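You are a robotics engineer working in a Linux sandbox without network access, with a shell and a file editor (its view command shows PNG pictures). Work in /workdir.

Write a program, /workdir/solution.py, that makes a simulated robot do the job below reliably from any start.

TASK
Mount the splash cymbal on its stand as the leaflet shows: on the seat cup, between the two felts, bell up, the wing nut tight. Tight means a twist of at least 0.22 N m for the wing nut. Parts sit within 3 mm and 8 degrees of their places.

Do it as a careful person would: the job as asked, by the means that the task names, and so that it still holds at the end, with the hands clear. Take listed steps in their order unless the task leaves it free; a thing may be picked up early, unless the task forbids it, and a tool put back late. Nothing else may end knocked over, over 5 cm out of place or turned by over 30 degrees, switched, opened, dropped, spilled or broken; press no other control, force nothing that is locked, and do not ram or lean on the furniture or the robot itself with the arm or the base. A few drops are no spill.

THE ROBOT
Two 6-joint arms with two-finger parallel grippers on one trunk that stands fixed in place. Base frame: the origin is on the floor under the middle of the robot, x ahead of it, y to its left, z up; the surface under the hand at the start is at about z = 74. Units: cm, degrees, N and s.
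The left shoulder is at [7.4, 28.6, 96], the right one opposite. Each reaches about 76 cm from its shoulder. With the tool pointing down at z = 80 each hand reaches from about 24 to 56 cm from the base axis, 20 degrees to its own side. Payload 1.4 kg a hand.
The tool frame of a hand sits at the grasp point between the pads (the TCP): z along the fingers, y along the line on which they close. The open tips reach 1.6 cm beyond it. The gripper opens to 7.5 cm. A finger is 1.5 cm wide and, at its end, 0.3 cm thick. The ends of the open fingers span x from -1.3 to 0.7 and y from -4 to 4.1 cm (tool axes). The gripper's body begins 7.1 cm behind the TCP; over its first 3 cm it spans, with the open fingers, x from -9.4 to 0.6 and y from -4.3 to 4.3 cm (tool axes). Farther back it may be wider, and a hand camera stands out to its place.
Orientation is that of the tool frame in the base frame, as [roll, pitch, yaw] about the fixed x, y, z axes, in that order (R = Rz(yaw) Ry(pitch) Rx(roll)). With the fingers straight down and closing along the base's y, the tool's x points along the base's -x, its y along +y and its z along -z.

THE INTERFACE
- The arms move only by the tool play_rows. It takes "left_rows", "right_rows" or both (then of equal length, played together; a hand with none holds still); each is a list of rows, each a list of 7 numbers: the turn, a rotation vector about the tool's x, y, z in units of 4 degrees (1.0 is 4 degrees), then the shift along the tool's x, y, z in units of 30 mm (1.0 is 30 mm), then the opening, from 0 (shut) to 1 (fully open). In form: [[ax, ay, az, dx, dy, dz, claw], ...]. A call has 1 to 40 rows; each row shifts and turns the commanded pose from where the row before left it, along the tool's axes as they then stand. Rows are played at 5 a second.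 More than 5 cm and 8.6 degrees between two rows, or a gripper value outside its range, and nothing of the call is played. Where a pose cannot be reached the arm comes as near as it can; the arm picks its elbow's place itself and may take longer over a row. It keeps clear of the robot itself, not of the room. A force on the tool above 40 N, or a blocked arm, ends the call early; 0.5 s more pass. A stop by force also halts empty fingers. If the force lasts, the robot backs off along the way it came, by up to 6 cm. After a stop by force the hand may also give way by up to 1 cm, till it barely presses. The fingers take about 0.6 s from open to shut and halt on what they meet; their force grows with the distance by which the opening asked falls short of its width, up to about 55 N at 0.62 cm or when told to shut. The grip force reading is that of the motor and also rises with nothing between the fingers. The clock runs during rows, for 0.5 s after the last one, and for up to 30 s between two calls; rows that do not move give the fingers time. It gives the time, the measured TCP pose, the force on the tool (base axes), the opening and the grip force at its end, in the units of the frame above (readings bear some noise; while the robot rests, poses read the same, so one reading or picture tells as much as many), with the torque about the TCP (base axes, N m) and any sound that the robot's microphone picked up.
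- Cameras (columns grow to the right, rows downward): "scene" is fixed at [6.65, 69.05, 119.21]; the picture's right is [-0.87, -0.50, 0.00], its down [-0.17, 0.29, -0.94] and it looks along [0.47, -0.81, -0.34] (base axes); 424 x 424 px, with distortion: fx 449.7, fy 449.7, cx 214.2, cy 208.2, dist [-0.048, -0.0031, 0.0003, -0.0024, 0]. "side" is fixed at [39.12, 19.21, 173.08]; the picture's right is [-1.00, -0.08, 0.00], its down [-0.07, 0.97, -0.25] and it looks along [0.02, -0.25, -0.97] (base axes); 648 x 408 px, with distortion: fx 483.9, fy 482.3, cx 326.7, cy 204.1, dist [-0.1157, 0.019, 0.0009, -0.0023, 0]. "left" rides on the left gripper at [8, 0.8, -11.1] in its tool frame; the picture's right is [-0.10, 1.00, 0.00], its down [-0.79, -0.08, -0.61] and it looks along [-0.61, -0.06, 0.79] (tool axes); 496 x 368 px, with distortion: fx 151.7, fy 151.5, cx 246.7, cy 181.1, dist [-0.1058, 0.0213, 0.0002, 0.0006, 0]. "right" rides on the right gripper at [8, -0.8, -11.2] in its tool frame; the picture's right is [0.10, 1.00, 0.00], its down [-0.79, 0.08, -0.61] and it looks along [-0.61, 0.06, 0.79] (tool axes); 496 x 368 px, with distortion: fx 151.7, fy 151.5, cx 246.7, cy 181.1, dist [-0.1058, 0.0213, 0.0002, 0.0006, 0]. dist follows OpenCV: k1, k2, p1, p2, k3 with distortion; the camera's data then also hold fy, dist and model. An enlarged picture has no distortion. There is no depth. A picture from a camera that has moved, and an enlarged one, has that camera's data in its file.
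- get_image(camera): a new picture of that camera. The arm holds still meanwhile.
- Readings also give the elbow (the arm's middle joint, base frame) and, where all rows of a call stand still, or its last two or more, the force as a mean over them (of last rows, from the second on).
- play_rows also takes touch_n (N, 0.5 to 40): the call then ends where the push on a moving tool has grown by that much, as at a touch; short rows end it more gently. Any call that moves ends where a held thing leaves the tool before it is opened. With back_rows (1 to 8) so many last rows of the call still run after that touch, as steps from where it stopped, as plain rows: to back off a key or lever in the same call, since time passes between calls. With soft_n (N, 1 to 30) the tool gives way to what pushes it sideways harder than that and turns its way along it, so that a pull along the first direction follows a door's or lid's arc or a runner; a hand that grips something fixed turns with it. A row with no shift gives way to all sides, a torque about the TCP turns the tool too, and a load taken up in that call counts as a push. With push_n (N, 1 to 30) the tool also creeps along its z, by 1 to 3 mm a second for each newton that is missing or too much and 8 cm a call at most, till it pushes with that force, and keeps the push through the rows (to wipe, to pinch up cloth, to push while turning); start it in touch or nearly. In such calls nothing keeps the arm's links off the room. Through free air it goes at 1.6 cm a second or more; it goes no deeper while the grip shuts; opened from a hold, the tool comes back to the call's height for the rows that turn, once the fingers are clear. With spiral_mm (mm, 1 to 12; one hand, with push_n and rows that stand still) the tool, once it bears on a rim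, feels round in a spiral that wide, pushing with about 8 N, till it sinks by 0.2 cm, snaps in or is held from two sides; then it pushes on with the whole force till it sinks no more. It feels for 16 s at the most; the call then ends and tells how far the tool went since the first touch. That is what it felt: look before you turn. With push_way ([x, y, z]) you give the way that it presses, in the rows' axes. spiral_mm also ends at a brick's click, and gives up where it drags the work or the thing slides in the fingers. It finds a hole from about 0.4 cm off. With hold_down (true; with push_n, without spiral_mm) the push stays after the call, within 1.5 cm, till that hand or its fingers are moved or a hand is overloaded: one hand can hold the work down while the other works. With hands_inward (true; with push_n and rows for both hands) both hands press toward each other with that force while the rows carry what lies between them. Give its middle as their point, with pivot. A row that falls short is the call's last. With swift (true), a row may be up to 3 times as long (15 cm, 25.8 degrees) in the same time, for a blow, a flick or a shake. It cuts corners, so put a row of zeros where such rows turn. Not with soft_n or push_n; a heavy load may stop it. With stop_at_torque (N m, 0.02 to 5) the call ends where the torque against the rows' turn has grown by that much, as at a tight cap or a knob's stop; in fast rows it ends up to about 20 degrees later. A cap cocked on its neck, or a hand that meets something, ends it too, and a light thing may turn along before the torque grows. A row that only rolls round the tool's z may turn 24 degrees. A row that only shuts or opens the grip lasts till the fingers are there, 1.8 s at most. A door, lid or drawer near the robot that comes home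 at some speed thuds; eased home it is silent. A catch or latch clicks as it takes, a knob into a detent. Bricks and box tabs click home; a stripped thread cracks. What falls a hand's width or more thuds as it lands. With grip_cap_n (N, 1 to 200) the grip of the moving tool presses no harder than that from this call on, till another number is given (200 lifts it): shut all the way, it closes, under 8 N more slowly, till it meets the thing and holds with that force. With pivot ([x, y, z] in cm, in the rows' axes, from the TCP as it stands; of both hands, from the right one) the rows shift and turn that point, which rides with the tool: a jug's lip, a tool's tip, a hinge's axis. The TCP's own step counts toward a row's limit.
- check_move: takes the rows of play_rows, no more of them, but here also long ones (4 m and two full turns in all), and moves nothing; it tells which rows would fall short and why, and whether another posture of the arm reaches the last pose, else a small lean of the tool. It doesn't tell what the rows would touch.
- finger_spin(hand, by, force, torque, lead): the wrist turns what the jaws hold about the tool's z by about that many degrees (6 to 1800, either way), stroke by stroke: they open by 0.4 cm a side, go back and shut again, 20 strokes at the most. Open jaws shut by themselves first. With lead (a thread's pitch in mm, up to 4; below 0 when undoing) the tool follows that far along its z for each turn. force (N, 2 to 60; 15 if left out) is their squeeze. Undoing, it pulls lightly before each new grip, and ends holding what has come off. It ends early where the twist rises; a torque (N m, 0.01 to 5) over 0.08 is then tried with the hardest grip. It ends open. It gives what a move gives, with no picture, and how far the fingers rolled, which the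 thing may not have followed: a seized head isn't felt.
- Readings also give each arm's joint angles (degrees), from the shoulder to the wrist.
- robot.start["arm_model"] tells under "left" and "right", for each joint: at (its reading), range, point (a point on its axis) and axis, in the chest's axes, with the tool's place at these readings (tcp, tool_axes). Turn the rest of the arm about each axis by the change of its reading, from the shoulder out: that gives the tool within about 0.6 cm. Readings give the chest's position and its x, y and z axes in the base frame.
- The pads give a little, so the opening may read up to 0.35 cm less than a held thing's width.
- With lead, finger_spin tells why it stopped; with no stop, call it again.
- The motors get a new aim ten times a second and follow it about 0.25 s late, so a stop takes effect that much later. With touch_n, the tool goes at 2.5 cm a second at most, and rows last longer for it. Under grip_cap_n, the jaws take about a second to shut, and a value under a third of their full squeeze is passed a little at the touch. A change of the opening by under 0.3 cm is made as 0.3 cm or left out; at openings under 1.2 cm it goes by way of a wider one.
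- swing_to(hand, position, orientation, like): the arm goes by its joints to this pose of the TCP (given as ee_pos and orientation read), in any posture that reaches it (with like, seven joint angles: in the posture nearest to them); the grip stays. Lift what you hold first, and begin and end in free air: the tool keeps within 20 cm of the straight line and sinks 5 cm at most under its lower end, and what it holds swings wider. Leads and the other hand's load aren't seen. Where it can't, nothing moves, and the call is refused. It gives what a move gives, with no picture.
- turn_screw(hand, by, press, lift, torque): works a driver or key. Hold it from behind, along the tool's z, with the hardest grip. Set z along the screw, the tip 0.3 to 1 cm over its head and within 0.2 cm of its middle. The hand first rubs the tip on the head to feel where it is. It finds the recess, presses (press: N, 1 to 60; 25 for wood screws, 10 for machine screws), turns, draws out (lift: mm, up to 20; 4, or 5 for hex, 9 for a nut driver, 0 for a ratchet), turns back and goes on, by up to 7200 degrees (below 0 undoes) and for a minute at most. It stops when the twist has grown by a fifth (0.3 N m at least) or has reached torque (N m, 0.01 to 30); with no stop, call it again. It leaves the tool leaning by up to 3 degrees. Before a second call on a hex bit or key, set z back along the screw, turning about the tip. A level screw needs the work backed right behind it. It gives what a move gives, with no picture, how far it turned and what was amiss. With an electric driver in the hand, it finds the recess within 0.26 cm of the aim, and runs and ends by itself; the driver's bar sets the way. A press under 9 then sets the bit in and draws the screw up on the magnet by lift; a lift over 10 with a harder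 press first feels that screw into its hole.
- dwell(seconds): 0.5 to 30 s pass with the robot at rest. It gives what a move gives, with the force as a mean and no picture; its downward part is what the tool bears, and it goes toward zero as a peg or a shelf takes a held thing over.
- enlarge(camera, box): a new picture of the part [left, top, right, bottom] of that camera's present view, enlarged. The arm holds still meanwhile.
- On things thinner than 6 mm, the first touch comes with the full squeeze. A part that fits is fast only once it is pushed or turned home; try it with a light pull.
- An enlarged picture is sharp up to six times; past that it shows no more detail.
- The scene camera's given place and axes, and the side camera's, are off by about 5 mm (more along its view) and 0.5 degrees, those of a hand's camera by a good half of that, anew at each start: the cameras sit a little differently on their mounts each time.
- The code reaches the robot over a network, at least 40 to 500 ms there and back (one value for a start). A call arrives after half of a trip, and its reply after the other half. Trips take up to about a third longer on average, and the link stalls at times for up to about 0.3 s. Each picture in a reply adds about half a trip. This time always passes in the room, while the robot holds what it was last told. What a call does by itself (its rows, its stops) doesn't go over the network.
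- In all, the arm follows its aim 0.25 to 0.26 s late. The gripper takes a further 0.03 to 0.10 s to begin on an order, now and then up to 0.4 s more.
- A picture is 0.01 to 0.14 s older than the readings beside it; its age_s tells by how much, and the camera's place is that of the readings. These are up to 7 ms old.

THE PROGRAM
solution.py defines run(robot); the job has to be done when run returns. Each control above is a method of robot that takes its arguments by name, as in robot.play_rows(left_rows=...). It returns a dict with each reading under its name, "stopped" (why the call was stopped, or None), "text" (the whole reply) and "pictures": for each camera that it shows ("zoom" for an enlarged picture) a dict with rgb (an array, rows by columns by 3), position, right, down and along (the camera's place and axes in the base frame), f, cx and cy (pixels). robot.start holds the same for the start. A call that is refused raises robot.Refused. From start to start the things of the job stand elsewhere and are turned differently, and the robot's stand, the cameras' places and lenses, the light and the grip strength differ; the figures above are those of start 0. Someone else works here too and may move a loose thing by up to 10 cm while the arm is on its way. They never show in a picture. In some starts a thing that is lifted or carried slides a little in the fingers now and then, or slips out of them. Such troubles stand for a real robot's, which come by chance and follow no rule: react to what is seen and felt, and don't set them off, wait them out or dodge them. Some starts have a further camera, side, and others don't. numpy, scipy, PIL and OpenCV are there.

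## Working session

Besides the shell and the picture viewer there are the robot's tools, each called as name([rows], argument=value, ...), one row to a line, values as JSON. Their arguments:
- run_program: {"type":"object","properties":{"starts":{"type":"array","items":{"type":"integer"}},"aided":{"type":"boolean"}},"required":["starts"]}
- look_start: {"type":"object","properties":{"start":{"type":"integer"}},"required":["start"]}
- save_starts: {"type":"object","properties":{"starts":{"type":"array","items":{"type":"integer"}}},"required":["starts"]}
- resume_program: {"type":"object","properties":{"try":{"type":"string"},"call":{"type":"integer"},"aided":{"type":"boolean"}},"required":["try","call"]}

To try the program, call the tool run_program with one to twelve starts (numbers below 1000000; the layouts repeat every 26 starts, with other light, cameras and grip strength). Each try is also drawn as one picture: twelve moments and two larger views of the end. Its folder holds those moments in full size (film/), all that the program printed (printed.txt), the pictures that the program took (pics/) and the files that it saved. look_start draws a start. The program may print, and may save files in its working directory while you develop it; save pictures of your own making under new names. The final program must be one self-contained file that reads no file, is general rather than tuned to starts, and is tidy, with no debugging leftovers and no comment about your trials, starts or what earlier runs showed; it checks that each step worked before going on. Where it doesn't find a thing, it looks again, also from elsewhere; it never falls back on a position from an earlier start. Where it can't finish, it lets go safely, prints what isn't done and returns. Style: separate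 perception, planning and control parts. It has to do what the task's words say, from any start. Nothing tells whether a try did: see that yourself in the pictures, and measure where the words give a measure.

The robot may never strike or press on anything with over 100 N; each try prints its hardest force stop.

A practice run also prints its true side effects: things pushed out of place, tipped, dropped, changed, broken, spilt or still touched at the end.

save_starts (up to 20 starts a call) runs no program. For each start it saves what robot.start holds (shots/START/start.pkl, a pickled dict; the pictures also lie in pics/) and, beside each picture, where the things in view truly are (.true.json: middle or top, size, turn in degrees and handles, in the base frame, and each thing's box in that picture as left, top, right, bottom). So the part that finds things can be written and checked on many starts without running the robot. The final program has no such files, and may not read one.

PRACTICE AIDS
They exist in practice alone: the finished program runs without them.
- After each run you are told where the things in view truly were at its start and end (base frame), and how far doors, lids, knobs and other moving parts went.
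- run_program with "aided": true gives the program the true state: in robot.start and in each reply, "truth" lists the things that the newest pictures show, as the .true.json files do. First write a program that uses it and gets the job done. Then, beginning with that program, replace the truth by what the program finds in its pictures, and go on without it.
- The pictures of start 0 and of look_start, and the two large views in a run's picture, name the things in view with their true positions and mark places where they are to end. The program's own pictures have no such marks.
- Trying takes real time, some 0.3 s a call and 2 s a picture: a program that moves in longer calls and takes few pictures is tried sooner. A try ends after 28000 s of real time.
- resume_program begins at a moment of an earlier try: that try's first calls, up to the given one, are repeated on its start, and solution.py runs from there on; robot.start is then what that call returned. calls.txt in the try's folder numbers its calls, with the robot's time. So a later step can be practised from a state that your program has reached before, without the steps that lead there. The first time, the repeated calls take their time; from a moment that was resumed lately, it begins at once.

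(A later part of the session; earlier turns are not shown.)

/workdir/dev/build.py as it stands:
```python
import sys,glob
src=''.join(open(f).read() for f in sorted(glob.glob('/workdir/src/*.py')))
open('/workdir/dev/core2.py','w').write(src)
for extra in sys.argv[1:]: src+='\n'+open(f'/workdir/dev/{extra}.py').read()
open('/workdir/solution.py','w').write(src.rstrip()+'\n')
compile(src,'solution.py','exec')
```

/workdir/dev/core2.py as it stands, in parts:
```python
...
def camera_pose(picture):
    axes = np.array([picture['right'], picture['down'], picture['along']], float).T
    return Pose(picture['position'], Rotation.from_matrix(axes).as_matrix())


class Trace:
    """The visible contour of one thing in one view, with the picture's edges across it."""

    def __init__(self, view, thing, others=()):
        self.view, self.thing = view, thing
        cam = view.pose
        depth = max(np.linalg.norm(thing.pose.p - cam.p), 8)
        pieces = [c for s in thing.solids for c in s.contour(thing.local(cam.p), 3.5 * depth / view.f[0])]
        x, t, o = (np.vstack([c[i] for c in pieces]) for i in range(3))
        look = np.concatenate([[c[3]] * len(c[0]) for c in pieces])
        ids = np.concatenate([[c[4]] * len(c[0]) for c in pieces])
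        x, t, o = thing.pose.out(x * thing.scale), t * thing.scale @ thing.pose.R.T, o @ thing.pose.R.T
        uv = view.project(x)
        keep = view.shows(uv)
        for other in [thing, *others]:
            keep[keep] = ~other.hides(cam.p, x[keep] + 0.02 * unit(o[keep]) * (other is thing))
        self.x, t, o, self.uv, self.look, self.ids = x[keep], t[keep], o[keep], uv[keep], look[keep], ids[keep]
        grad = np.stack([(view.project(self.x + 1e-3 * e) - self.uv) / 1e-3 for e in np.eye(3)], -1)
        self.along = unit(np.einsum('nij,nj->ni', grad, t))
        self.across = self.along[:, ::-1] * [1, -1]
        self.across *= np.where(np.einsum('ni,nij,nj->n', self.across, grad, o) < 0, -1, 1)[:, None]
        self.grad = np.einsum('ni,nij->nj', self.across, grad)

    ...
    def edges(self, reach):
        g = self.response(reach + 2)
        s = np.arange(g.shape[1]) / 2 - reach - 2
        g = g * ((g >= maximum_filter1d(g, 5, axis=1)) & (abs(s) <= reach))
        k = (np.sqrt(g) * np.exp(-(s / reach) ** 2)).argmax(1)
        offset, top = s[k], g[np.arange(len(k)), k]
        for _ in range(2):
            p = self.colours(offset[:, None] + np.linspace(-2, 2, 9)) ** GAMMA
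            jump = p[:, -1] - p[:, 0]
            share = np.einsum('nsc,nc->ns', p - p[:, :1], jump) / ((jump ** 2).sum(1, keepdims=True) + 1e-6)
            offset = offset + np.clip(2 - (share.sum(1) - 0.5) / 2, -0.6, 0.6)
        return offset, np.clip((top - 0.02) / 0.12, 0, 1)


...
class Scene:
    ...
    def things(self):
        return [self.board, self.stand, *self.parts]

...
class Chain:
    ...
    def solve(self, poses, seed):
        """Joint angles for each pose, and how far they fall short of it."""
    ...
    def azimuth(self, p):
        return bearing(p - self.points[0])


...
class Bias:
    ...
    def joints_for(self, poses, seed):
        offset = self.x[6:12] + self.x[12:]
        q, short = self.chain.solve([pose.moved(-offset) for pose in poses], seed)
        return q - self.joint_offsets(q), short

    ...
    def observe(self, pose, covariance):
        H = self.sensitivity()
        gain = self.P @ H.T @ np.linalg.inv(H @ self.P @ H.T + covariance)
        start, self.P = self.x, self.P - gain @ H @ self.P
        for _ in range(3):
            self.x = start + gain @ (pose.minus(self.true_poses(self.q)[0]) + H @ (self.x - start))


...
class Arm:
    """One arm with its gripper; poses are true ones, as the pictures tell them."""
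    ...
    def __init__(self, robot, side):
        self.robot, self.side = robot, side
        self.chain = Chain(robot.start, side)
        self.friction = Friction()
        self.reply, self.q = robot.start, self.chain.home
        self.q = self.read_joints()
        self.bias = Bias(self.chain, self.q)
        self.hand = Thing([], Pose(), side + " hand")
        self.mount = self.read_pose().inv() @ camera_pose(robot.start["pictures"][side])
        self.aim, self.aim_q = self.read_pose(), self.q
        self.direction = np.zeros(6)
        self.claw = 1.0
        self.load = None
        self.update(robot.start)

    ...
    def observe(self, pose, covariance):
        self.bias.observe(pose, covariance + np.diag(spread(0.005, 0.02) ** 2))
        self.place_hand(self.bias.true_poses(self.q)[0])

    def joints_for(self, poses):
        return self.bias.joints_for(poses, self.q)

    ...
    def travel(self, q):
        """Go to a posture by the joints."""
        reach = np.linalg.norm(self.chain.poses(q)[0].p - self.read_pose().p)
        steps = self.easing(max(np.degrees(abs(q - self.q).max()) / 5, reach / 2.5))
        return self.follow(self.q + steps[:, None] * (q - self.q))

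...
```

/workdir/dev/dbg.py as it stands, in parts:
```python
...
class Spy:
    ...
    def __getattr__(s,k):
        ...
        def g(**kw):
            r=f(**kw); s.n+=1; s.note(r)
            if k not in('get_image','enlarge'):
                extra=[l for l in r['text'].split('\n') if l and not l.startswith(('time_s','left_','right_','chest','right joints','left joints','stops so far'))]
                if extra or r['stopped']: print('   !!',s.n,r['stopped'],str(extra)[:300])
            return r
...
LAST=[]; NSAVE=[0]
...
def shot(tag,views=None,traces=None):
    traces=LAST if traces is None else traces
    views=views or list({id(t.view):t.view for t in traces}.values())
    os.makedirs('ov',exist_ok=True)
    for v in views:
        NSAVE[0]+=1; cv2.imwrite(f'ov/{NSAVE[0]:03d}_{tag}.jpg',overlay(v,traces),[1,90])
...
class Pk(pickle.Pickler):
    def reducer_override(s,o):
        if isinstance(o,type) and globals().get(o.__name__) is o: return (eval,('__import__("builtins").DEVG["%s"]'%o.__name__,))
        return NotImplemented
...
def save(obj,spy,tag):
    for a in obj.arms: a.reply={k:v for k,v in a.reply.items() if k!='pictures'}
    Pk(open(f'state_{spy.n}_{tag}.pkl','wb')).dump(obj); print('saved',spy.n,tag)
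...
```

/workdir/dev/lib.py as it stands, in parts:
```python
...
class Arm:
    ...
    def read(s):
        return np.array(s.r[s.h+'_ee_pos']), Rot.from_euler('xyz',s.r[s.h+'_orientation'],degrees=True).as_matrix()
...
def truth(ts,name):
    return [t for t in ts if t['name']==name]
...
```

View /workdir/pics/m.png

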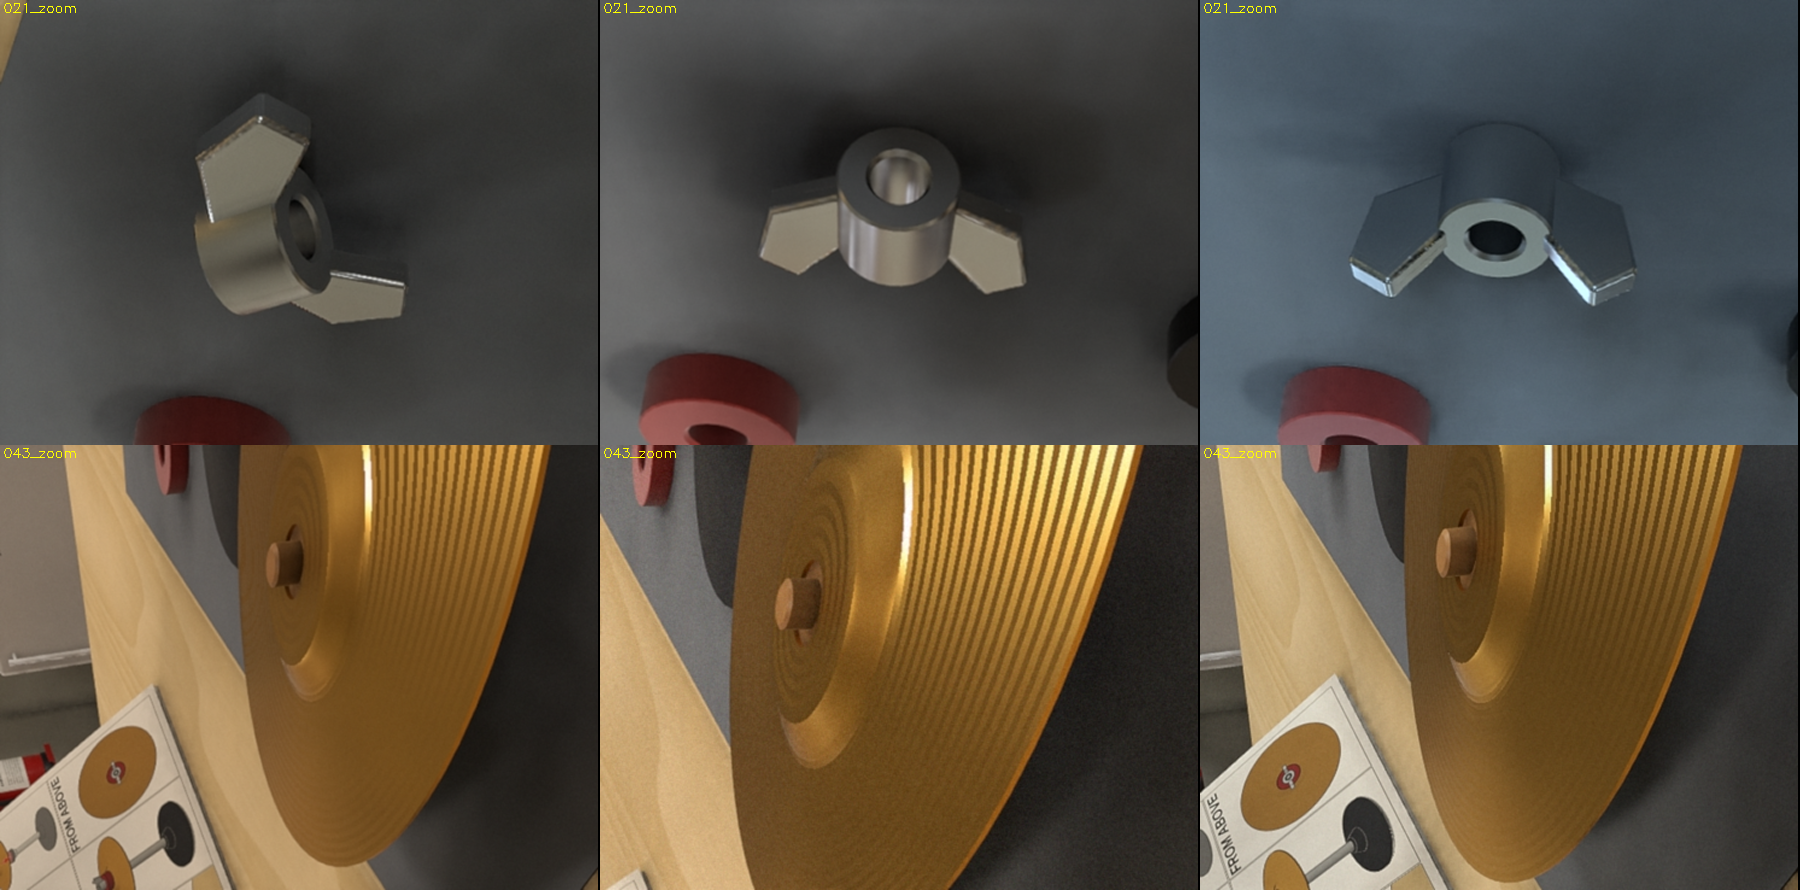

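```bash
cd /workdir; cat > src/a_geometry.py <<'E'
"""Mount a splash cymbal on its stand: seat cup, felt, cymbal, felt, wing nut.

Perception fits the outlines of known shapes to the hand cameras' pictures, planning picks
hand poses and routes that are reachable and clear, control moves the soft arms and does the
steps. Lengths are in cm. Azimuths, leans and tilts are in degrees, rotation vectors and
joint angles in radians.
"""
from itertools import product
from typing import NamedTuple

import cv2
import numpy as np
from scipy.ndimage import binary_erosion, gaussian_filter, gaussian_filter1d, maximum_filter, maximum_filter1d
from scipy.spatial import ConvexHull
from scipy.spatial.transform import Rotation


# ======================================================================================
# Geometry
# ======================================================================================

UP = np.array([0.0, 0.0, 1.0])


def length(v):
    return np.linalg.norm(v, axis=-1)


def unit(v):
    return v / (length(v)[..., None] + 1e-12)


def turn(vector):
    return Rotation.from_rotvec(vector).as_matrix()


def turn_of(matrix):
    return Rotation.from_matrix(matrix).as_rotvec()


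def turn_between(a, b):
    """The shortest rotation that takes the unit vector a to b."""
    axis = np.cross(a, b)
    return turn(unit(axis) * np.arctan2(length(axis), a @ b))


def yawed(degrees):
    return turn(UP * np.radians(degrees))


def bearing(v):
    return np.degrees(np.arctan2(v[1], v[0]))


def wrapped(degrees, period=360):
    return (degrees + period / 2) % period - period / 2


def leaning(azimuth, lean, roll=0.0):
    """Tool axes with the fingers leaning from straight down toward an azimuth."""
    return Rotation.from_euler("ZYZ", [azimuth, 180 - lean, roll], degrees=True).as_matrix()


def spread(shift, degrees):
    """Standard deviations of a pose: three shifts and three turns."""
    return np.r_[np.broadcast_to(shift, 3), np.radians(np.broadcast_to(degrees, 3))] + 1e-6


def circle(radius, height, count):
    angles = np.linspace(0, 2 * np.pi, count, endpoint=False)
    return np.c_[radius * np.cos(angles), radius * np.sin(angles), np.full(count, height)]


class Pose:
    """A position p and axes R."""

    def __init__(self, p=(0, 0, 0), R=np.eye(3)):
        self.p, self.R = np.array(p, float), np.array(R, float)

    def __matmul__(self, other):
        return Pose(self.out(other.p), self.R @ other.R)

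    def inv(self):
        return Pose(-self.p @ self.R, self.R.T)

    def out(self, x):
        return np.asarray(x) @ self.R.T + self.p

    def into(self, x):
        return (np.asarray(x) - self.p) @ self.R

    def shifted(self, d):
        return Pose(self.p + d, self.R)

    def moved(self, d):
        return Pose(self.p + d[:3], turn(d[3:]) @ self.R)

    def turned(self, R, centre):
        return Pose(centre + R @ (self.p - centre), R @ self.R)

    def minus(self, other):
        return np.r_[self.p - other.p, turn_of(self.R @ other.R.T)]

    def tilt(self):
        return np.degrees(np.arccos(np.clip(self.R[2, 2], -1, 1)))

E
cat > src/b_shapes.py <<'E'

# ======================================================================================
# Shapes
# ======================================================================================
# A contour is a list of pieces (points, tangents, outward directions, look). The look names
# the colour step across the outline; "edge" stands for any step.

class Lathe:
    """A solid of revolution; its profile runs (radius, height) with the solid on its left."""

    def __init__(self, profile, looks, creases=()):
        self.profile, self.looks, self.creases = np.array(profile, float), looks, creases
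        step = np.diff(self.profile, axis=0)
        self.normals = unit(np.c_[step[:, 1], -step[:, 0]])
        rings = [ring for a, b in zip(self.profile, self.profile[1:])
                 for ring in np.linspace(a, b, int(length(b - a) / 1.5) + 1, endpoint=False)]
        self.points = np.vstack([circle(r, h, int(5 * r) + 4) for r, h in rings])

    def contour(self, eye, spacing):
        return [*self.rims(eye, spacing), *self.flanks(eye, spacing)]

    def rims(self, eye, spacing):
        for i, (r, h) in enumerate(self.profile[1:-1], 1):
            (a, b), (c, d) = self.normals[i - 1:i + 1]
            if self.looks[i] is None or a * d - b * c <= 0:
                continue
            radial = circle(1, 0, int(np.clip(2 * np.pi * r / spacing, 12, 160)))
            x, tangent = r * radial + h * UP, np.cross(UP, radial)
            below, above = a * radial + b * UP, c * radial + d * UP
            sees_below, sees_above = ((n * (eye - x)).sum(1) > 0 for n in (below, above))
            rim, crease = sees_below != sees_above, sees_below & sees_above & (i in self.creases)
            yield x[rim], tangent[rim], (below + above)[rim], self.looks[i]
            yield x[crease], tangent[crease], (below - above)[crease], "edge"

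    def flanks(self, eye, spacing):
        for (r0, h0), (r1, h1), (a, b), look in zip(self.profile, self.profile[1:], self.normals, self.looks):
            if a < 0.3 or look is None:
                continue
            cos = (r0 - b / a * (eye[2] - h0)) / max(length(eye[:2]), 1e-6)
            for side in (1, -1) if abs(cos) < 1 else ():
                radial = yawed(bearing(eye) + side * np.degrees(np.arccos(cos)))[:, 0]
                yield straight(r0 * radial + h0 * UP, r1 * radial + h1 * UP, a * radial + b * UP, look, spacing)

    def hides(self, eye, x):
        d = x - eye
        far = 1 - 0.12 / length(d)
        rise = np.where(abs(d[:, 2]) < 1e-9, 1e-9, d[:, 2])
        hit = np.zeros(len(x), bool)
        for (r0, h0), (r1, h1) in zip(self.profile, self.profile[1:]):
            if h0 == h1:
                t = (h0 - eye[2]) / rise
                r = length(eye[:2] + t[:, None] * d[:, :2])
                hit |= (t > 0) & (t < far) & (r > min(r0, r1)) & (r < max(r0, r1))
                continue
            slope = (r1 - r0) / (h1 - h0)
            r_eye = r0 + slope * (eye[2] - h0)
            a = (d[:, :2] ** 2).sum(1) - (slope * rise) ** 2
            b = d[:, :2] @ eye[:2] - r_eye * slope * rise
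            disc = b * b - a * (eye[:2] @ eye[:2] - r_eye ** 2)
            cuts = disc > 1e-3 * a * a / (d * d).sum(1)
            for sign in (1, -1):
                t = (-b + sign * np.sqrt(np.maximum(disc, 0))) / (a + 1e-12)
                z = eye[2] + t * rise
                hit |= cuts & (t > 0) & (t < far) & (z > min(h0, h1)) & (z < max(h0, h1))
        return hit


class Hull:
    """A convex body."""

    def __init__(self, points):
        self.points = np.array(points, float)
        planes = np.unique(ConvexHull(self.points).equations.round(6), axis=0)
        self.normals, self.offsets = planes[:, :3], -planes[:, 3]

    def hides(self, eye, x):
        rate = (x - eye) @ self.normals.T
        t = (self.offsets - 0.01 - self.normals @ eye) / np.where(abs(rate) < 1e-9, 1e-9, rate)
        return np.where(rate < 0, t, 0).max(1) < np.where(rate >= 0, t, 1).min(1)

    def distance(self, x):
        return (x @ self.normals.T - self.offsets).max(-1)


class Plate(Hull):
    """A convex outline in the x-z plane, drawn out along y."""

    def __init__(self, outline, half):
        super().__init__([(x, y, z) for y in (-half, half) for x, z in outline])
        on_face = abs(self.points @ self.normals.T - self.offsets) < 1e-4
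        self.edges = [(self.points[a], self.points[b], np.flatnonzero(on_face[a] & on_face[b]))
                      for a in range(len(on_face)) for b in range(a) if (on_face[a] & on_face[b]).sum() == 2]

    def contour(self, eye, spacing):
        facing = self.normals @ eye > self.offsets
        return [straight(a, b, self.normals[f] + self.normals[g] * (1 if facing[f] != facing[g] else -1),
                         "edge", spacing) for a, b, (f, g) in self.edges if facing[f] or facing[g]]


class Wire:
    """A bare outline; side tells on which side of it, as it is seen, the body lies."""

    def __init__(self, points, side, look, spacing=0.0):
        self.points, self.side, self.look, self.spacing = np.array(points, float), side, look, spacing

    def contour(self, eye, spacing):
        return [straight(a, b, self.side * unit(np.cross(b - a, eye - a)), self.look, max(spacing, self.spacing))
                for a, b in zip(self.points, self.points[1:])]

    def hides(self, eye, x):
        return np.zeros(len(x), bool)


def straight(a, b, outward, look, spacing):
    count = int(length(b - a) / spacing)
    s = (np.arange(count)[:, None] + 0.5) / max(count, 1)
    return a + s * (b - a), 0 * s + unit(b - a), 0 * s + outward, look


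def block(xs, ys, zs):
    return list(product(xs, ys, zs))


class Thing:
    """Solids at a pose; a soft thing is scaled along its own axes."""

    def __init__(self, solids, pose=Pose()):
        self.solids, self.pose, self.scale = solids, pose, np.ones(3)

    def local(self, x):
        return self.pose.into(x) / self.scale

    def points(self):
        return self.pose.out(np.vstack([solid.points for solid in self.solids]))

    def hides(self, eye, x):
        eye, x = self.local(eye), self.local(x)
        return np.any([solid.hides(eye, x) for solid in self.solids], axis=0)


class Kind(NamedTuple):
    """What a part looks like and how it is handled; heights count from its lower face."""
    name: str
    solids: list
    look: str
    radius: float
    height: float
    rests: tuple = ((0, 0),)  # (tilt, roll) of each way in which it can lie
    hole: float = 0.0  # height at which the rod enters
    hold: float = 0.0  # height at which it is gripped
    opening: float = 0.0
    squeeze: float = 0.0
    widths: tuple = ()  # least and most opening of a good grip


class Part(Thing):
    def __init__(self, kind, seat=None):
        super().__init__(kind.solids)
        self.kind, self.seat = kind, seat
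        self.known = self.mounted = False

    @property
    def middle(self):
        return self.pose.out(UP * self.kind.height / 2)

    @property
    def hole(self):
        return self.pose.out(UP * self.kind.hole)


BOARD_Z, BOARD_THICKNESS, BOARD_HALF = 74.9, 0.9, np.array([10.64, 27.62])
COLLAR_TOP, SLEEVE_TOP, ROD_TOP, PEG_HEIGHT = 12.2, 15.79, 16.9, 4.8
CYMBAL_SLOPE = 7.0
WING = [(0.9, 0.3), (2, 0.78), (2.27, 1.93), (1.62, 2.37), (0.8, 1.38)]

BOARD = [Wire([(*(BOARD_HALF * s), 0) for s in ((1, -1), (1, 1), (-1, 1), (-1, -1), (1, -1))], 1, "grey", 0.3)]
PEG = [Lathe([(0, 0), (1.5, 0), (1.5, 6), (0.45, 6), (0.45, 6.8), (0, 6.8)], [None] * 6)]
STAND = Kind(
    "stand",
    [Lathe([(0, 0.1), (5.97, 0.15), (5.94, 1.145), (1.8, 1.6), (1, 2.7), (0.795, 2.7), (0.795, 11.32),
            (1.137, 11.32), (1.137, COLLAR_TOP), (0.4, COLLAR_TOP), (0.4, 16.8), (0.3, ROD_TOP), (0, ROD_TOP)],
           [None, "dark", "dark", None, None] + ["edge"] * 7, creases=(8,))],
    "dark", radius=6.0, height=1.6)
CUP = Kind(
    "seat cup",
    [Lathe([(0.45, 0), (1.888, 0.02), (1.888, 0.89), (0.595, 0.89), (0.595, 3.585), (0.45, 3.585), (0.45, 0)],
           ["dark"] * 5 + [None])],
    "dark", radius=1.9, height=3.585, rests=((0, 0), (90, 0), (115.6, 0)),
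    hold=2.5, opening=4.4, squeeze=30, widths=(0.8, 1.5))
FELT = Kind(
    "felt",
    [Lathe([(0.72, 0), (1.785, 0), (1.785, 1.19), (0.72, 1.19), (0.72, 0)], ["red"] * 3 + ["edge"], creases=(2, 3))],
    "red", radius=1.785, height=1.19, rests=((0, 0), (90, 0)),
    hold=0.9, opening=6.0, squeeze=4, widths=(2.3, 3.7))
CYMBAL = Kind(
    "cymbal",
    [Lathe([(0.68, 1.2), (1.95, 1.2), (2.65, 0.62), (7.57, 0), (7.6, 0.15), (2.7, 0.72), (2, 1.33), (0.68, 1.33),
            (0.68, 1.2)], [None] * 3 + ["brass"] * 2 + [None, None, "edge"])],
    "brass", radius=7.6, height=1.33, hole=1.2, hold=1.24, opening=4.4, squeeze=200, widths=(0.06, 0.6))
NUT = Kind(
    "wing nut",
    [Lathe([(0.43, 0), (0.945, 0), (0.945, 1.37), (0.43, 1.37), (0.43, 0)], ["edge"] * 4, creases=(2, 3)),
     Plate(WING, 0.2), Plate([(-x, z) for x, z in WING], 0.2)],
    "edge", radius=2.27, height=2.37, rests=((0, 0), (90, 0), (90, 18), (90, -18)),
    hold=1.9, opening=6.5, squeeze=25, widths=(4.15, 4.8))
STACK = [(CUP, COLLAR_TOP), (FELT, 13.09), (CYMBAL, 13.09), (FELT, 14.45), (NUT, 15.9)]  # heights on the stand

FINGER_OUTLINE = np.array([(-3.48, 0, -2.2), (-0.6, 0, 1.53), (0.54, 0, 1.55), (0.6, 0.27, 1.6), (0.6, 0.76, -1.15),
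                           (0.6, 1.36, -2.6)])
FINGER_SECTIONS = [(1.65, -0.65, 0.33), (-1.2, -2.8, 0.85), (-6, -7, 2.4), (-7.1, -9.4, 2.4)]  # z, back, thickness
HAND_BODY = [Hull(block((-9.4, 0.7), (-5, 5), (-10.5, -7.1))), Hull(block((-7.6, -1.2), (-3.2, 3.2), (-24, -10)))]
HAND_CAMERA = Hull(block((0, 10.5), (-3, 3), (-15, -10.5)))


def finger_wires(width):
    return [Wire((FINGER_OUTLINE + [0, width / 2, 0]) * [1, side, 1], -side, "dark") for side in (1, -1)]


def hand_solids(width):
    solids = list(HAND_BODY)
    for side in (1, -1):
        rings = [block((back, 0.68), (side * (width / 2 - 0.03), side * (width / 2 + thickness)), [z])
                 for z, back, thickness in FINGER_SECTIONS]
        solids += [Hull(a + b) for a, b in zip(rings, rings[1:])]
    return solids

E
cat > src/c_fitting.py <<'E'

# ======================================================================================
# Perception: fitting outlines to pictures
# ======================================================================================

RANDOM = np.random.default_rng(0)
LOOKS = {  # how the log colour steps on the way out of a body
    "grey": np.array([0.5, 0.5, -1]),
    "brass": np.array([-0.5, -0.5, 1]),
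    "dark": np.ones(3) / 3,
    "red": np.array([-1.0, 1, 0]),
}


def log_colour(rgb):
    return np.log(rgb + np.float32(14))


def camera_pose(picture):
    axes = np.array([picture["right"], picture["down"], picture["along"]], float).T
    return Pose(picture["position"], turn(turn_of(axes)))


class View:
    """A picture from a camera that is mounted on a thing."""

    def __init__(self, picture, carrier, mount):
        self.rgb = np.asarray(picture["rgb"], np.float32)
        self.carrier, self.mount = carrier, mount
        self.f = np.array([picture["f"], picture.get("fy", picture["f"])])
        self.centre = np.array([picture["cx"], picture["cy"]])
        self.dist = np.array(picture.get("dist", np.zeros(5)), float)
        self.size = np.array(self.rgb.shape[1::-1])

    @property
    def pose(self):
        return self.carrier.pose @ self.mount

    def project(self, x):
        q = self.pose.into(x)
        u, v = (q[..., i] / np.maximum(q[..., 2], 1e-3) for i in (0, 1))
        k1, k2, p1, p2, k3 = self.dist
        r2 = np.minimum(u * u + v * v, 25)
        gain = 1 + r2 * (k1 + r2 * (k2 + r2 * k3))
        bent = [u * gain + 2 * p1 * u * v + p2 * (r2 + 2 * u * u), v * gain + p1 * (r2 + 2 * v * v) + 2 * p2 * u * v]
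        return np.stack(bent, -1) * self.f + self.centre

    def shows(self, x, cover):
        """Which of the points are in the picture and not behind one of the covering things."""
        uv = self.project(x)
        seen = ((uv > 2) & (uv < self.size - 3)).all(-1)
        for thing in cover:
            seen[seen] = ~thing.hides(self.pose.p, x[seen])
        return seen

    def sample(self, uv):
        uv = uv.astype(np.float32)
        return cv2.remap(self.rgb, uv[..., 0], uv[..., 1], cv2.INTER_LINEAR, borderMode=cv2.BORDER_REPLICATE)


class Trace:
    """The visible contour of one thing in one view, with the picture's edges across it."""

    def __init__(self, view, thing, cover=()):
        self.view, self.thing = view, thing
        eye = view.pose.p
        spacing = 3.5 * max(length(thing.pose.p - eye), 8) / view.f[0]
        pieces = [piece for solid in thing.solids for piece in solid.contour(thing.local(eye), spacing)]
        x, tangent, outward = (np.vstack([piece[i] for piece in pieces]) for i in range(3))
        x, tangent, outward = thing.pose.out(x * thing.scale), tangent @ thing.pose.R.T, outward @ thing.pose.R.T
        keep = view.shows(x + 0.02 * unit(outward), [thing, *cover])
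        self.x, self.uv = x[keep], view.project(x[keep])
        self.looks = np.concatenate([np.full(len(piece[0]), piece[3]) for piece in pieces])[keep]
        slope = np.stack([(view.project(self.x + 1e-3 * e) - self.uv) / 1e-3 for e in np.eye(3)], -1)
        self.along = unit(np.einsum("nij,nj->ni", slope, tangent[keep]))
        self.across = self.along[:, ::-1] * [1, -1]
        self.across[np.einsum("ni,nij,nj->n", self.across, slope, outward[keep]) < 0] *= -1
        self.slope = np.einsum("ni,nij->nj", self.across, slope)
        self.good = np.zeros(len(self.x), bool)

    def jacobian(self, body):
        """Pixels across the contour for each shift and turn of a body."""
        sign = (body is self.thing) - (body is self.view.carrier)
        return sign * np.c_[self.slope, np.cross(self.x - body.pose.p, self.slope)]

    def colours(self, offsets):
        """Colours at offsets across the contour, smoothed along it."""
        uv = self.uv[:, None] + offsets[..., None] * self.across[:, None]
        span = np.clip(self.view.f[0] / 220, 1.2, 3.6)
        return np.mean([self.view.sample(uv + k * self.along[:, None]) for k in np.linspace(-span, span, 5)], axis=0)

    def response(self, reach):
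        """Edge strength at the offsets -reach..reach, in half pixels."""
        c = log_colour(self.colours(np.arange(-2 * reach - 3, 2 * reach + 4) / 2))
        step = (c[:, 6:] + c[:, 5:-1] + c[:, 4:-2] - c[:, 2:-4] - c[:, 1:-5] - c[:, :-6]) / 3
        strength = np.sqrt((step ** 2).mean(2))
        for look, weights in LOOKS.items():
            strength[self.looks == look] = np.maximum(step[self.looks == look] @ weights, 0)
        return strength

    def edges(self, reach):
        """The offset of the likeliest edge at each point, and how far it can be trusted."""
        strength = self.response(reach + 2)
        offsets = np.arange(strength.shape[1]) / 2 - reach - 2
        strength *= (strength >= maximum_filter1d(strength, 5, axis=1)) & (abs(offsets) <= reach)
        best = (np.sqrt(strength) * np.exp(-(offsets / reach) ** 2)).argmax(1)
        offset, peak = offsets[best], strength[np.arange(len(best)), best]
        for _ in range(2):
            light = self.colours(offset[:, None] + np.linspace(-2, 2, 9)) ** 2.2
            jump = light[:, -1] - light[:, 0]
            share = np.einsum("nsc,nc->n", light - light[:, :1], jump) / ((jump ** 2).sum(1) + 1e-6)
            offset = offset + np.clip(2 - (share - 0.5) / 2, -0.6, 0.6)
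        return offset, np.clip((peak - 0.02) / 0.12, 0, 1)


def search(body, sigma, traces, count=600):
    """Move a body to where its contours lie best on edges, within about 2.5 sigma; gives a score."""
    traces = [trace for trace in traces if len(trace.x)]
    if not traces:
        return 0.0
    J = np.vstack([trace.jacobian(body) for trace in traces]) * sigma
    reach = int(np.clip(2.5 * np.percentile(length(J), 90), 4, 70))
    strength = np.vstack([trace.response(reach) for trace in traces])
    strength = strength / (strength + 0.15)
    strength = np.pad(strength - 0.7 * gaussian_filter1d(strength, 16, axis=1), ((0, 0), (1, 1)))
    pool, scale = np.zeros((1, 6)), 1.1
    for width in np.geomspace(max(reach / 7, 1), 0.7, 7):
        soft = gaussian_filter1d(maximum_filter1d(strength, int(2 * width) * 2 + 1, axis=1), width, axis=1)
        soft[:, [0, -1]] = 0
        first = len(pool) == 1
        scatter = np.linalg.inv(np.eye(6) / scale ** 2 + (0 if first else J.T @ J / len(J) / (2 * width) ** 2))
        parents = pool[RANDOM.integers(len(pool), size=3 * count if first else count)]
        pool = np.vstack([pool, parents + RANDOM.normal(size=parents.shape) @ np.linalg.cholesky(scatter).T])
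        columns = np.clip(np.rint(2 * (pool @ J.T + reach)).astype(int) + 1, 0, soft.shape[1] - 1)
        score = soft[np.arange(len(J)), columns].mean(1) - 0.003 * (pool ** 2).sum(1)
        pool, scale = pool[np.argsort(-score)[:30]], scale * 0.7
    body.pose = body.pose.moved(pool[0] * sigma)
    return score.max()


def refine(priors, make_traces, reaches=(5, 3, 2)):
    """Robust least squares over the poses of several bodies, given as {body: (pose, sigma)}."""
    stiffness = np.concatenate([sigma for _, sigma in priors.values()]) ** -2.0
    for reach in reaches:
        traces = [trace for trace in make_traces() if len(trace.x)]
        if not traces:
            return [], np.diag(1 / stiffness)
        J = np.vstack([np.hstack([trace.jacobian(body) for body in priors]) for trace in traces])
        offset, trust = (np.concatenate(column) for column in zip(*[trace.edges(reach) for trace in traces]))
        strain = np.concatenate([body.pose.minus(pose) for body, (pose, _) in priors.items()])
        step = np.zeros(len(strain))
        for width in np.geomspace(reach, max(reach / 3, 0.8), 6):
            weight = trust / (1 + ((offset - J @ step) / width) ** 2) ** 2
            information = J.T @ (weight[:, None] * J) + np.diag(stiffness)
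            step = np.linalg.solve(information, J.T @ (weight * offset) - stiffness * strain)
        for body, change in zip(priors, step.reshape(-1, 6)):
            body.pose = body.pose.moved(change)
    good = (abs(offset - J @ step) < 1.2) & (trust > 0.25)
    for trace, share in zip(traces, np.split(good, np.cumsum([len(trace.x) for trace in traces]))):
        trace.good = share
    return traces, np.linalg.inv(information)


def agreement(traces, thing=None):
    """The share of an outline that lies on edges; a short outline counts for less."""
    good = [trace.good for trace in traces if thing in (None, trace.thing)]
    return sum(g.sum() for g in good) / max(sum(len(g) for g in good), 40)

E
cat > src/d_scene.py <<'E'

# ======================================================================================
# Perception: the scene
# ======================================================================================

SEEN = 0.5  # the least agreement with which a thing counts as seen


def wide_view(arm):
    return View(arm.robot.get_image(camera=arm.side)["pictures"][arm.side], arm.hand, arm.mount)


def enlarged_view(arm, wide, middle, half_width):
    half = wide.size * np.clip(half_width / wide.size[0], 1 / 12, 1 / 2)
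    middle = np.clip(middle, half, wide.size - half)
    box = [float(v) for v in (*(middle - half), *(middle + half))]
    return View(arm.robot.enlarge(camera=arm.side, box=box)["pictures"]["zoom"], arm.hand, arm.mount)


def close_view(arm, wide, point, radius):
    """An enlarged picture of a ball round a point."""
    rim = wide.project(point + circle(radius, 0, 4) @ wide.pose.R.T)
    middle = wide.project(point)
    return enlarged_view(arm, wide, middle, (abs(rim - middle).max(0) * wide.size[0] / wide.size).max())


def calibrate_camera(arm, wide):
    """Find where the hand's camera truly sits, from the outline of the open fingers."""
    view = enlarged_view(arm, wide, wide.project(arm.pose.out([-1, 0, 0])), wide.size[0] / 8)
    camera, fingers = Thing([], arm.mount), Thing(finger_wires(arm.OPENING))
    view.carrier, view.mount = camera, Pose()
    sigma = spread(0.25, 0.3)
    search(camera, sigma, [Trace(view, fingers)])
    traces, _ = refine({camera: (arm.mount, sigma)}, lambda: [Trace(view, fingers)], (6, 3, 2))
    if agreement(traces) >= SEEN:
        arm.mount = wide.mount = camera.pose
        arm.calibrated = True


def plan_view(view, xs, ys, z, cover):
    """A picture laid out on a level plane: the cells' places, their colours, which are seen."""
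    cells = np.stack(np.meshgrid(xs, ys, [z], indexing="ij"), -1)[:, :, 0]
    return cells, view.sample(view.project(cells)), view.shows(cells, cover)


def board_in(view):
    """Roughly where a view puts the grey board."""
    cells, colours, seen = plan_view(view, np.arange(15, 80), np.arange(-60, 61), BOARD_Z, [view.carrier])
    grey = -log_colour(colours) @ LOOKS["grey"]
    grey = np.clip(grey - np.median(grey[seen]) - 0.15, -0.15, 0.15) * seen
    offsets = np.stack(np.mgrid[-32:33, -32:33], -1)
    fits = []
    for yaw in range(-90, 90, 4):
        beyond = (abs(offsets @ yawed(yaw)[:2, :2]) - BOARD_HALF).max(-1)
        template = (beyond < 4) * np.where(beyond < 0, 1.0, -1.0)
        score = cv2.filter2D(grey, -1, template, borderType=cv2.BORDER_CONSTANT)
        fits.append((score.max(), yaw, score.argmax()))
    _, yaw, cell = max(fits)
    return Pose(cells.reshape(-1, 3)[cell], yawed(yaw))


class Scene:
    """What is known of the things; the board is the reference for every other pose."""

    def __init__(self, arms):
        self.arms = arms
        self.board, self.stand = Thing(BOARD), Part(STAND)
        self.parts = [Part(kind, seat) for kind, seat in STACK]
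        self.fixtures = []

    def bodies(self):
        return [part for part in (self.stand, *self.parts) if part.known]

    def cover(self, thing):
        return [other for other in self.bodies() + [arm.hand for arm in self.arms] if other is not thing]

    def landmarks(self):
        return [self.board] + [self.stand] * self.stand.known

    def on_rod(self, height):
        return self.stand.pose.p + height * UP

    def ground(self, point):
        on_board = (abs(self.board.pose.into(point)[:2]) < BOARD_HALF + 0.4).all()
        return BOARD_Z if on_board else BOARD_Z - BOARD_THICKNESS

    def traces(self, views, things):
        return [Trace(view, thing, self.cover(thing)) for view in views for thing in things]

    def find_board(self, views):
        """Place the board, and both hands against it, from a wide view of each hand."""
        priors = {arm.hand: (arm.pose, arm.bias.sigma()) for arm in self.arms}
        apparent = [board_in(view) for view in views]
        self.board.pose = apparent[0]
        for view, pose in zip(views, apparent):
            view.carrier.pose = self.board.pose @ pose.inv() @ view.carrier.pose
            for sigma in spread(1.5, 2.0), spread(0.7, 1.0), spread(0.3, 0.4):
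                search(view.carrier, sigma, self.traces([view], [self.board]))
        priors[self.board] = (self.board.pose, spread([8, 8, 0], [0, 0, 20]))
        traces, covariance = refine(priors, lambda: self.traces(views, [self.board]), (5, 5, 3, 3, 2))
        found = all(agreement([t for t in traces if t.view is view]) >= SEEN for view in views)
        for arm in self.arms:
            seen, arm.hand.pose = arm.pose, priors[arm.hand][0]
            if found:
                arm.observe(seen, np.diag(spread(0.1, 0.15) ** 2))
        return found

    def look(self, arm):
        """A wide picture, with the hand's pose corrected by the board and the stand."""
        wide = wide_view(arm)
        guess, sigma = arm.pose, np.hypot(arm.bias.sigma(), spread(0.1, 0.15))
        search(arm.hand, sigma, self.traces([wide], self.landmarks()))
        traces, covariance = refine({arm.hand: (guess, 2 * sigma)}, lambda: self.traces([wide], self.landmarks()))
        seen, arm.hand.pose = arm.pose, guess
        if agreement(traces) >= SEEN:
            arm.observe(seen, covariance)
        return wide

    def locate(self, part, views, sigma):
        """Refine a part's pose; gives the share of its outline that the pictures bear out."""
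        guess = part.pose
        search(part, sigma, self.traces(views, [part]))
        search(part, sigma / 3, self.traces(views, [part]), 200)
        return agreement(refine({part: (guess, 2 * sigma)}, lambda: self.traces(views, [part]))[0])

    def best_of(self, part, views, poses, sigma):
        """Put a part at the best of several guesses; gives its agreement."""
        rough = []
        for part.pose in poses:
            rough.append((search(part, sigma, self.traces(views, [part]), 200), part.pose))
        fine = []
        for _, part.pose in sorted(rough, key=lambda fit: -fit[0])[:3]:
            fine.append((self.locate(part, views, sigma / 2), part.pose))
        score, part.pose = max(fine, key=lambda fit: fit[0])
        return score

    def spots(self, part, view, level):
        """Places at a level where something of the part's colour and size stands out."""
        cell = part.kind.radius / 7
        x, y, _ = self.board.pose.p
        xs, ys = np.arange(x - 24, x + 18, cell), np.arange(y - 42, y + 42, cell)
        cells, colours, seen = plan_view(view, xs, ys, level + min(part.kind.height / 2, 0.9), self.cover(part))
        change = log_colour(cv2.medianBlur(colours.astype(np.uint8), 31)) - log_colour(colours)
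        cue = change @ LOOKS[part.kind.look] if part.kind.look in LOOKS else np.minimum(length(change), 0.5)
        score = gaussian_filter(cue * binary_erosion(seen, iterations=2), 3.5)
        score *= np.where((abs(self.board.pose.into(cells)[..., :2]) < BOARD_HALF).all(-1), 1, 0.6)
        peaks = (score == maximum_filter(score, 13)) & (score > 0.04)
        return cells[peaks][np.argsort(-score[peaks])]

    def resting_poses(self, part, spot, level):
        """Every way in which a part can lie at a spot."""
        for tilt, roll in part.kind.rests:
            for yaw in range(0, 360 if tilt else 180 if part.kind is NUT else 1, 20):
                R = Rotation.from_euler("ZXZ", [yaw, tilt, roll], degrees=True).as_matrix()
                points = Thing(part.solids, Pose(R=R)).points()
                middle = R[:, 2] * min(part.kind.height / 2, 1.0)
                yield Pose([*(spot - middle)[:2], level - points[:, 2].min()], R)

    def find(self, part, arm, wide):
        """Look for a part in a wide view and check the likely spots in enlarged ones."""
        kind = part.kind
        raised = PEG_HEIGHT if kind is CYMBAL else 0
        part.known, part.scale = False, np.ones(3)
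        for spot in self.spots(part, wide, BOARD_Z + raised)[:3]:
            view = close_view(arm, wide, spot, 1.5 * kind.radius + 1)
            poses = self.resting_poses(part, spot, self.ground(spot) + raised)
            slack = 0.2 + 0.15 * kind.radius
            if self.best_of(part, [view], poses, spread([slack, slack, 0.03], [1, 1, 7])) >= SEEN:
                part.known = True
                break
        return part.known

    def compare(self, part, sigma, wides, closes):
        """Fit a part, the stand and the hands that carry the views together."""
        arms = [arm for arm in self.arms if any(view.carrier is arm.hand for view in wides)]
        stand = self.stand.pose
        priors = {arm.hand: (arm.pose, spread(0.15, 0.25)) for arm in arms}
        priors[self.stand] = (stand, spread([0.05, 0.05, 0], 0))
        priors[part] = (part.pose, 2 * sigma)
        search(self.stand, spread([0.1, 0.1, 0], 0), self.traces(closes, [self.stand]), 200)
        for arm in arms:
            own = [view for view in closes if view.carrier is arm.hand]
            search(arm.hand, spread(0.05, 0.05), self.traces(own, [self.stand]))
        search(part, sigma, self.traces(closes, [part]))
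        search(part, sigma / 3, self.traces(closes, [part]), 200)
        traces, covariance = refine(
            priors, lambda: self.traces(wides, self.landmarks()) + self.traces(closes, [self.stand, part]))
        for i, arm in enumerate(arms):
            arm.observe(arm.pose, covariance[6 * i:6 * i + 6, 6 * i:6 * i + 6])
        for other in self.parts:
            if other.mounted and other is not part:
                other.pose = other.pose.shifted(self.stand.pose.p - stand.p)
        return agreement(traces, part)

E
python3 - <<'E'
s=open('/workdir/src/f_arm.py').read()
s=s.replace('self.hand = Thing([], Pose(), side + " hand")','self.hand = Thing([])\n        self.calibrated = False')
open('/workdir/src/f_arm.py','w').write(s)
E
cat > dev/x_find.py <<'E'
import time
def run(robot):
    spy=Spy(robot); arms=[Arm(spy,'right'),Arm(spy,'left')]; R,L=arms; sc=Scene(arms)
    for a,s in((L,1),(R,-1)):
        a.travel(a.joints_for([Pose([30,18*s,99],leaning(-10*s,18))])[0][0])
    vs=[wide_view(a) for a in arms]
    for a,v in zip(arms,vs): calibrate_camera(a,v); print(a.calibrated,round(agreement(LAST),2),end=' ')
    z=[enlarged_view(a,v,v.project(np.array([45,y,75.])),70) for a,v,y in ((R,vs[0],-17),(L,vs[1],17))]
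    sc.vs=vs; sc.z=z; save(sc,spy,'survey')
    t=time.process_time(); print(sc.find_board(vs),sc.board.pose.p,bearing(sc.board.pose.R[:,0]),round(agreement(LAST),2),round(time.process_time()-t,1)); shot('board')
    for p in (sc.stand,sc.parts[2],sc.parts[0],sc.parts[1],sc.parts[3],sc.parts[4]):
        i=1 if p.kind is CYMBAL else 0; t=time.process_time(); n=spy.n
        ok=sc.find(p,arms[i],vs[i]); ag=sc.locate(p,[LAST[0].view],spread(.01,.1)); shot(p.kind.name)
        off=np.array(spy.truth['grey parts board'][0]['centre'])-sc.board.pose.p; off[2]=0
        tt=min(spy.truth[NAMES[p.kind.name]],key=lambda t:length(np.array(t['centre'])-p.middle))
        print(p.kind.name,ok,f'{ag:.2f}',spy.n-n,p.middle+off-tt['centre'],round(p.pose.tilt()),round(bearing(p.pose.R[:,0])),tt['tilt'],tt['yaw'],f'{time.process_time()-t:.1f}s')
E
cat >> dev/dbg.py <<'E'

NAMES={'seat cup':'seat cup','wing nut':'wing nut','felt':'cymbal felt','cymbal':'splash cymbal','stand':'cymbal stand'}
E
python3 - <<'E'
s=open('/workdir/dev/dbg.py').read()
s=s.replace("if isinstance(o,type) and globals().get(o.__name__) is o:","if isinstance(o,Kind): return (eval,('__import__(\"builtins\").DEVG[\"%s\"]'%{'stand':'STAND','seat cup':'CUP','felt':'FELT','cymbal':'CYMBAL','wing nut':'NUT'}[o.name],))\n        if isinstance(o,type) and globals().get(o.__name__) is o:")
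s=s.replace("'stops so far'))]","'stops so far'))]")
open('/workdir/dev/dbg.py','w').write(s)
E
python3 dev/build.py dbg x_find; cd dev; python3 -c "
from core2 import *
print([len(s.edges) for s in NUT.solids[1:]],[len(Thing(k.solids).points()) for k in (STAND,CUP,FELT,CYMBAL,NUT)])"
```

```text
[15, 15] [294, 68, 38, 332, 48]
```

run_program(starts=[1,8], aided=true)

```text
start 1: the program ran to its end; ended at 11 s after 16 calls; force stops 0; side effects: none; picture: runs/019_start1/film.png
truly, at the start (base frame, cm): seat cup middle [45.5, -15.5, 76.7], turned -90.0 degrees; cymbal felt middle [55.1, -17.3, 75.5], turned 28.0 degrees; splash cymbal middle [50.0, 15.0, 80.4], turned -90.0 degrees; cymbal felt middle [54.0, -24.0, 75.5], turned -90.0 degrees; wing nut middle [45.0, -24.0, 76.1], turned -65.0 degrees; cymbal stand middle [50.0, -3.0, 83.3], turned -90.0 degrees; grey parts board middle [50.0, -3.0, 77.8], turned -90.0 degrees
truly, at the end (base frame, cm): seat cup middle [45.5, -15.5, 76.7], turned -90.0 degrees; cymbal felt middle [55.1, -17.3, 75.5], turned 28.0 degrees; splash cymbal middle [50.0, 15.0, 80.4], turned -90.0 degrees; cymbal felt middle [54.0, -24.0, 75.5], turned -90.0 degrees; wing nut middle [45.0, -24.0, 76.1], turned -65.0 degrees; cymbal stand middle [50.0, -3.0, 83.3], turned -90.0 degrees; grey parts board middle [50.0, -3.0, 77.8], turned -90.0 degrees
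True 0.9 True 0.87 saved 8 survey
True [50.49 -3.2  74.9 ] 0.8761690003358903 0.88 0.2
stand True 0.83 1 [ 0.22  0.27 -7.68] 0 3 0 -90.0 0.1s
cymbal True 0.98 1 [-0.19  0.23 -0.07] 1 4 0 -90.0 0.1s
seat cup True 0.94 1 [ 0.17  0.02 -0.01] 0 -2 0 -90.0 0.6s
felt True 0.97 1 [ 0.39  0.18 -0.01] 1 -1 0 28.0 0.4s
felt True 0.96 1 [ 0.46  0.13 -0.01] 1 1 0 -90.0 0.4s
wing nut False 0.28 3 [-5.26 45.91 -0.31] 90 163 0 -65.0 2.0s

start 8: the program ran to its end; ended at 11 s after 17 calls; force stops 0; side effects: none; picture: runs/019_start8/film.png
truly, at the start (base frame, cm): seat cup middle [41.3, -10.6, 76.7], turned 149.0 degrees; cymbal felt middle [50.0, -10.5, 75.5], turned -90.0 degrees; splash cymbal middle [45.0, 20.0, 80.4], turned -90.0 degrees; cymbal felt middle [49.0, -19.0, 75.5], turned -90.0 degrees; wing nut middle [40.9, -21.1, 75.8], turned -122.0 degrees; cymbal stand middle [45.0, 2.0, 83.3], turned -90.0 degrees; grey parts board middle [45.0, 2.0, 77.8], turned -90.0 degrees
truly, at the end (base frame, cm): seat cup middle [41.3, -10.6, 76.7], turned 149.0 degrees; cymbal felt middle [50.0, -10.5, 75.5], turned -90.0 degrees; splash cymbal middle [45.0, 20.0, 80.4], turned -90.0 degrees; cymbal felt middle [49.0, -19.0, 75.5], turned -90.0 degrees; wing nut middle [40.9, -21.1, 75.8], turned -122.0 degrees; cymbal stand middle [45.0, 2.0, 83.3], turned -90.0 degrees; grey parts board middle [45.0, 2.0, 77.8], turned -90.0 degrees
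True 0.81 True 0.93 saved 8 survey
True [45.46  1.96 74.9 ] -0.39144995759410983 0.86 0.2
stand True 0.88 2 [ 0.18  0.36 -7.66] 0 3 0 -90.0 0.2s
cymbal True 0.98 1 [0.15 0.08 0.02] 1 -1 0 -90.0 0.1s
seat cup True 0.91 1 [-0.09  0.15 -0.02] 0 6 0 149.0 0.6s
felt True 0.98 1 [ 0.05  0.14 -0.  ] 1 0 0 -90.0 0.4s
felt True 0.95 1 [-0.01  0.06  0.  ] 1 1 0 -90.0 0.5s
wing nut False 0.22 3 [-5.66 47.84  0.  ] 90 81 90 -122.0 2.0s
```

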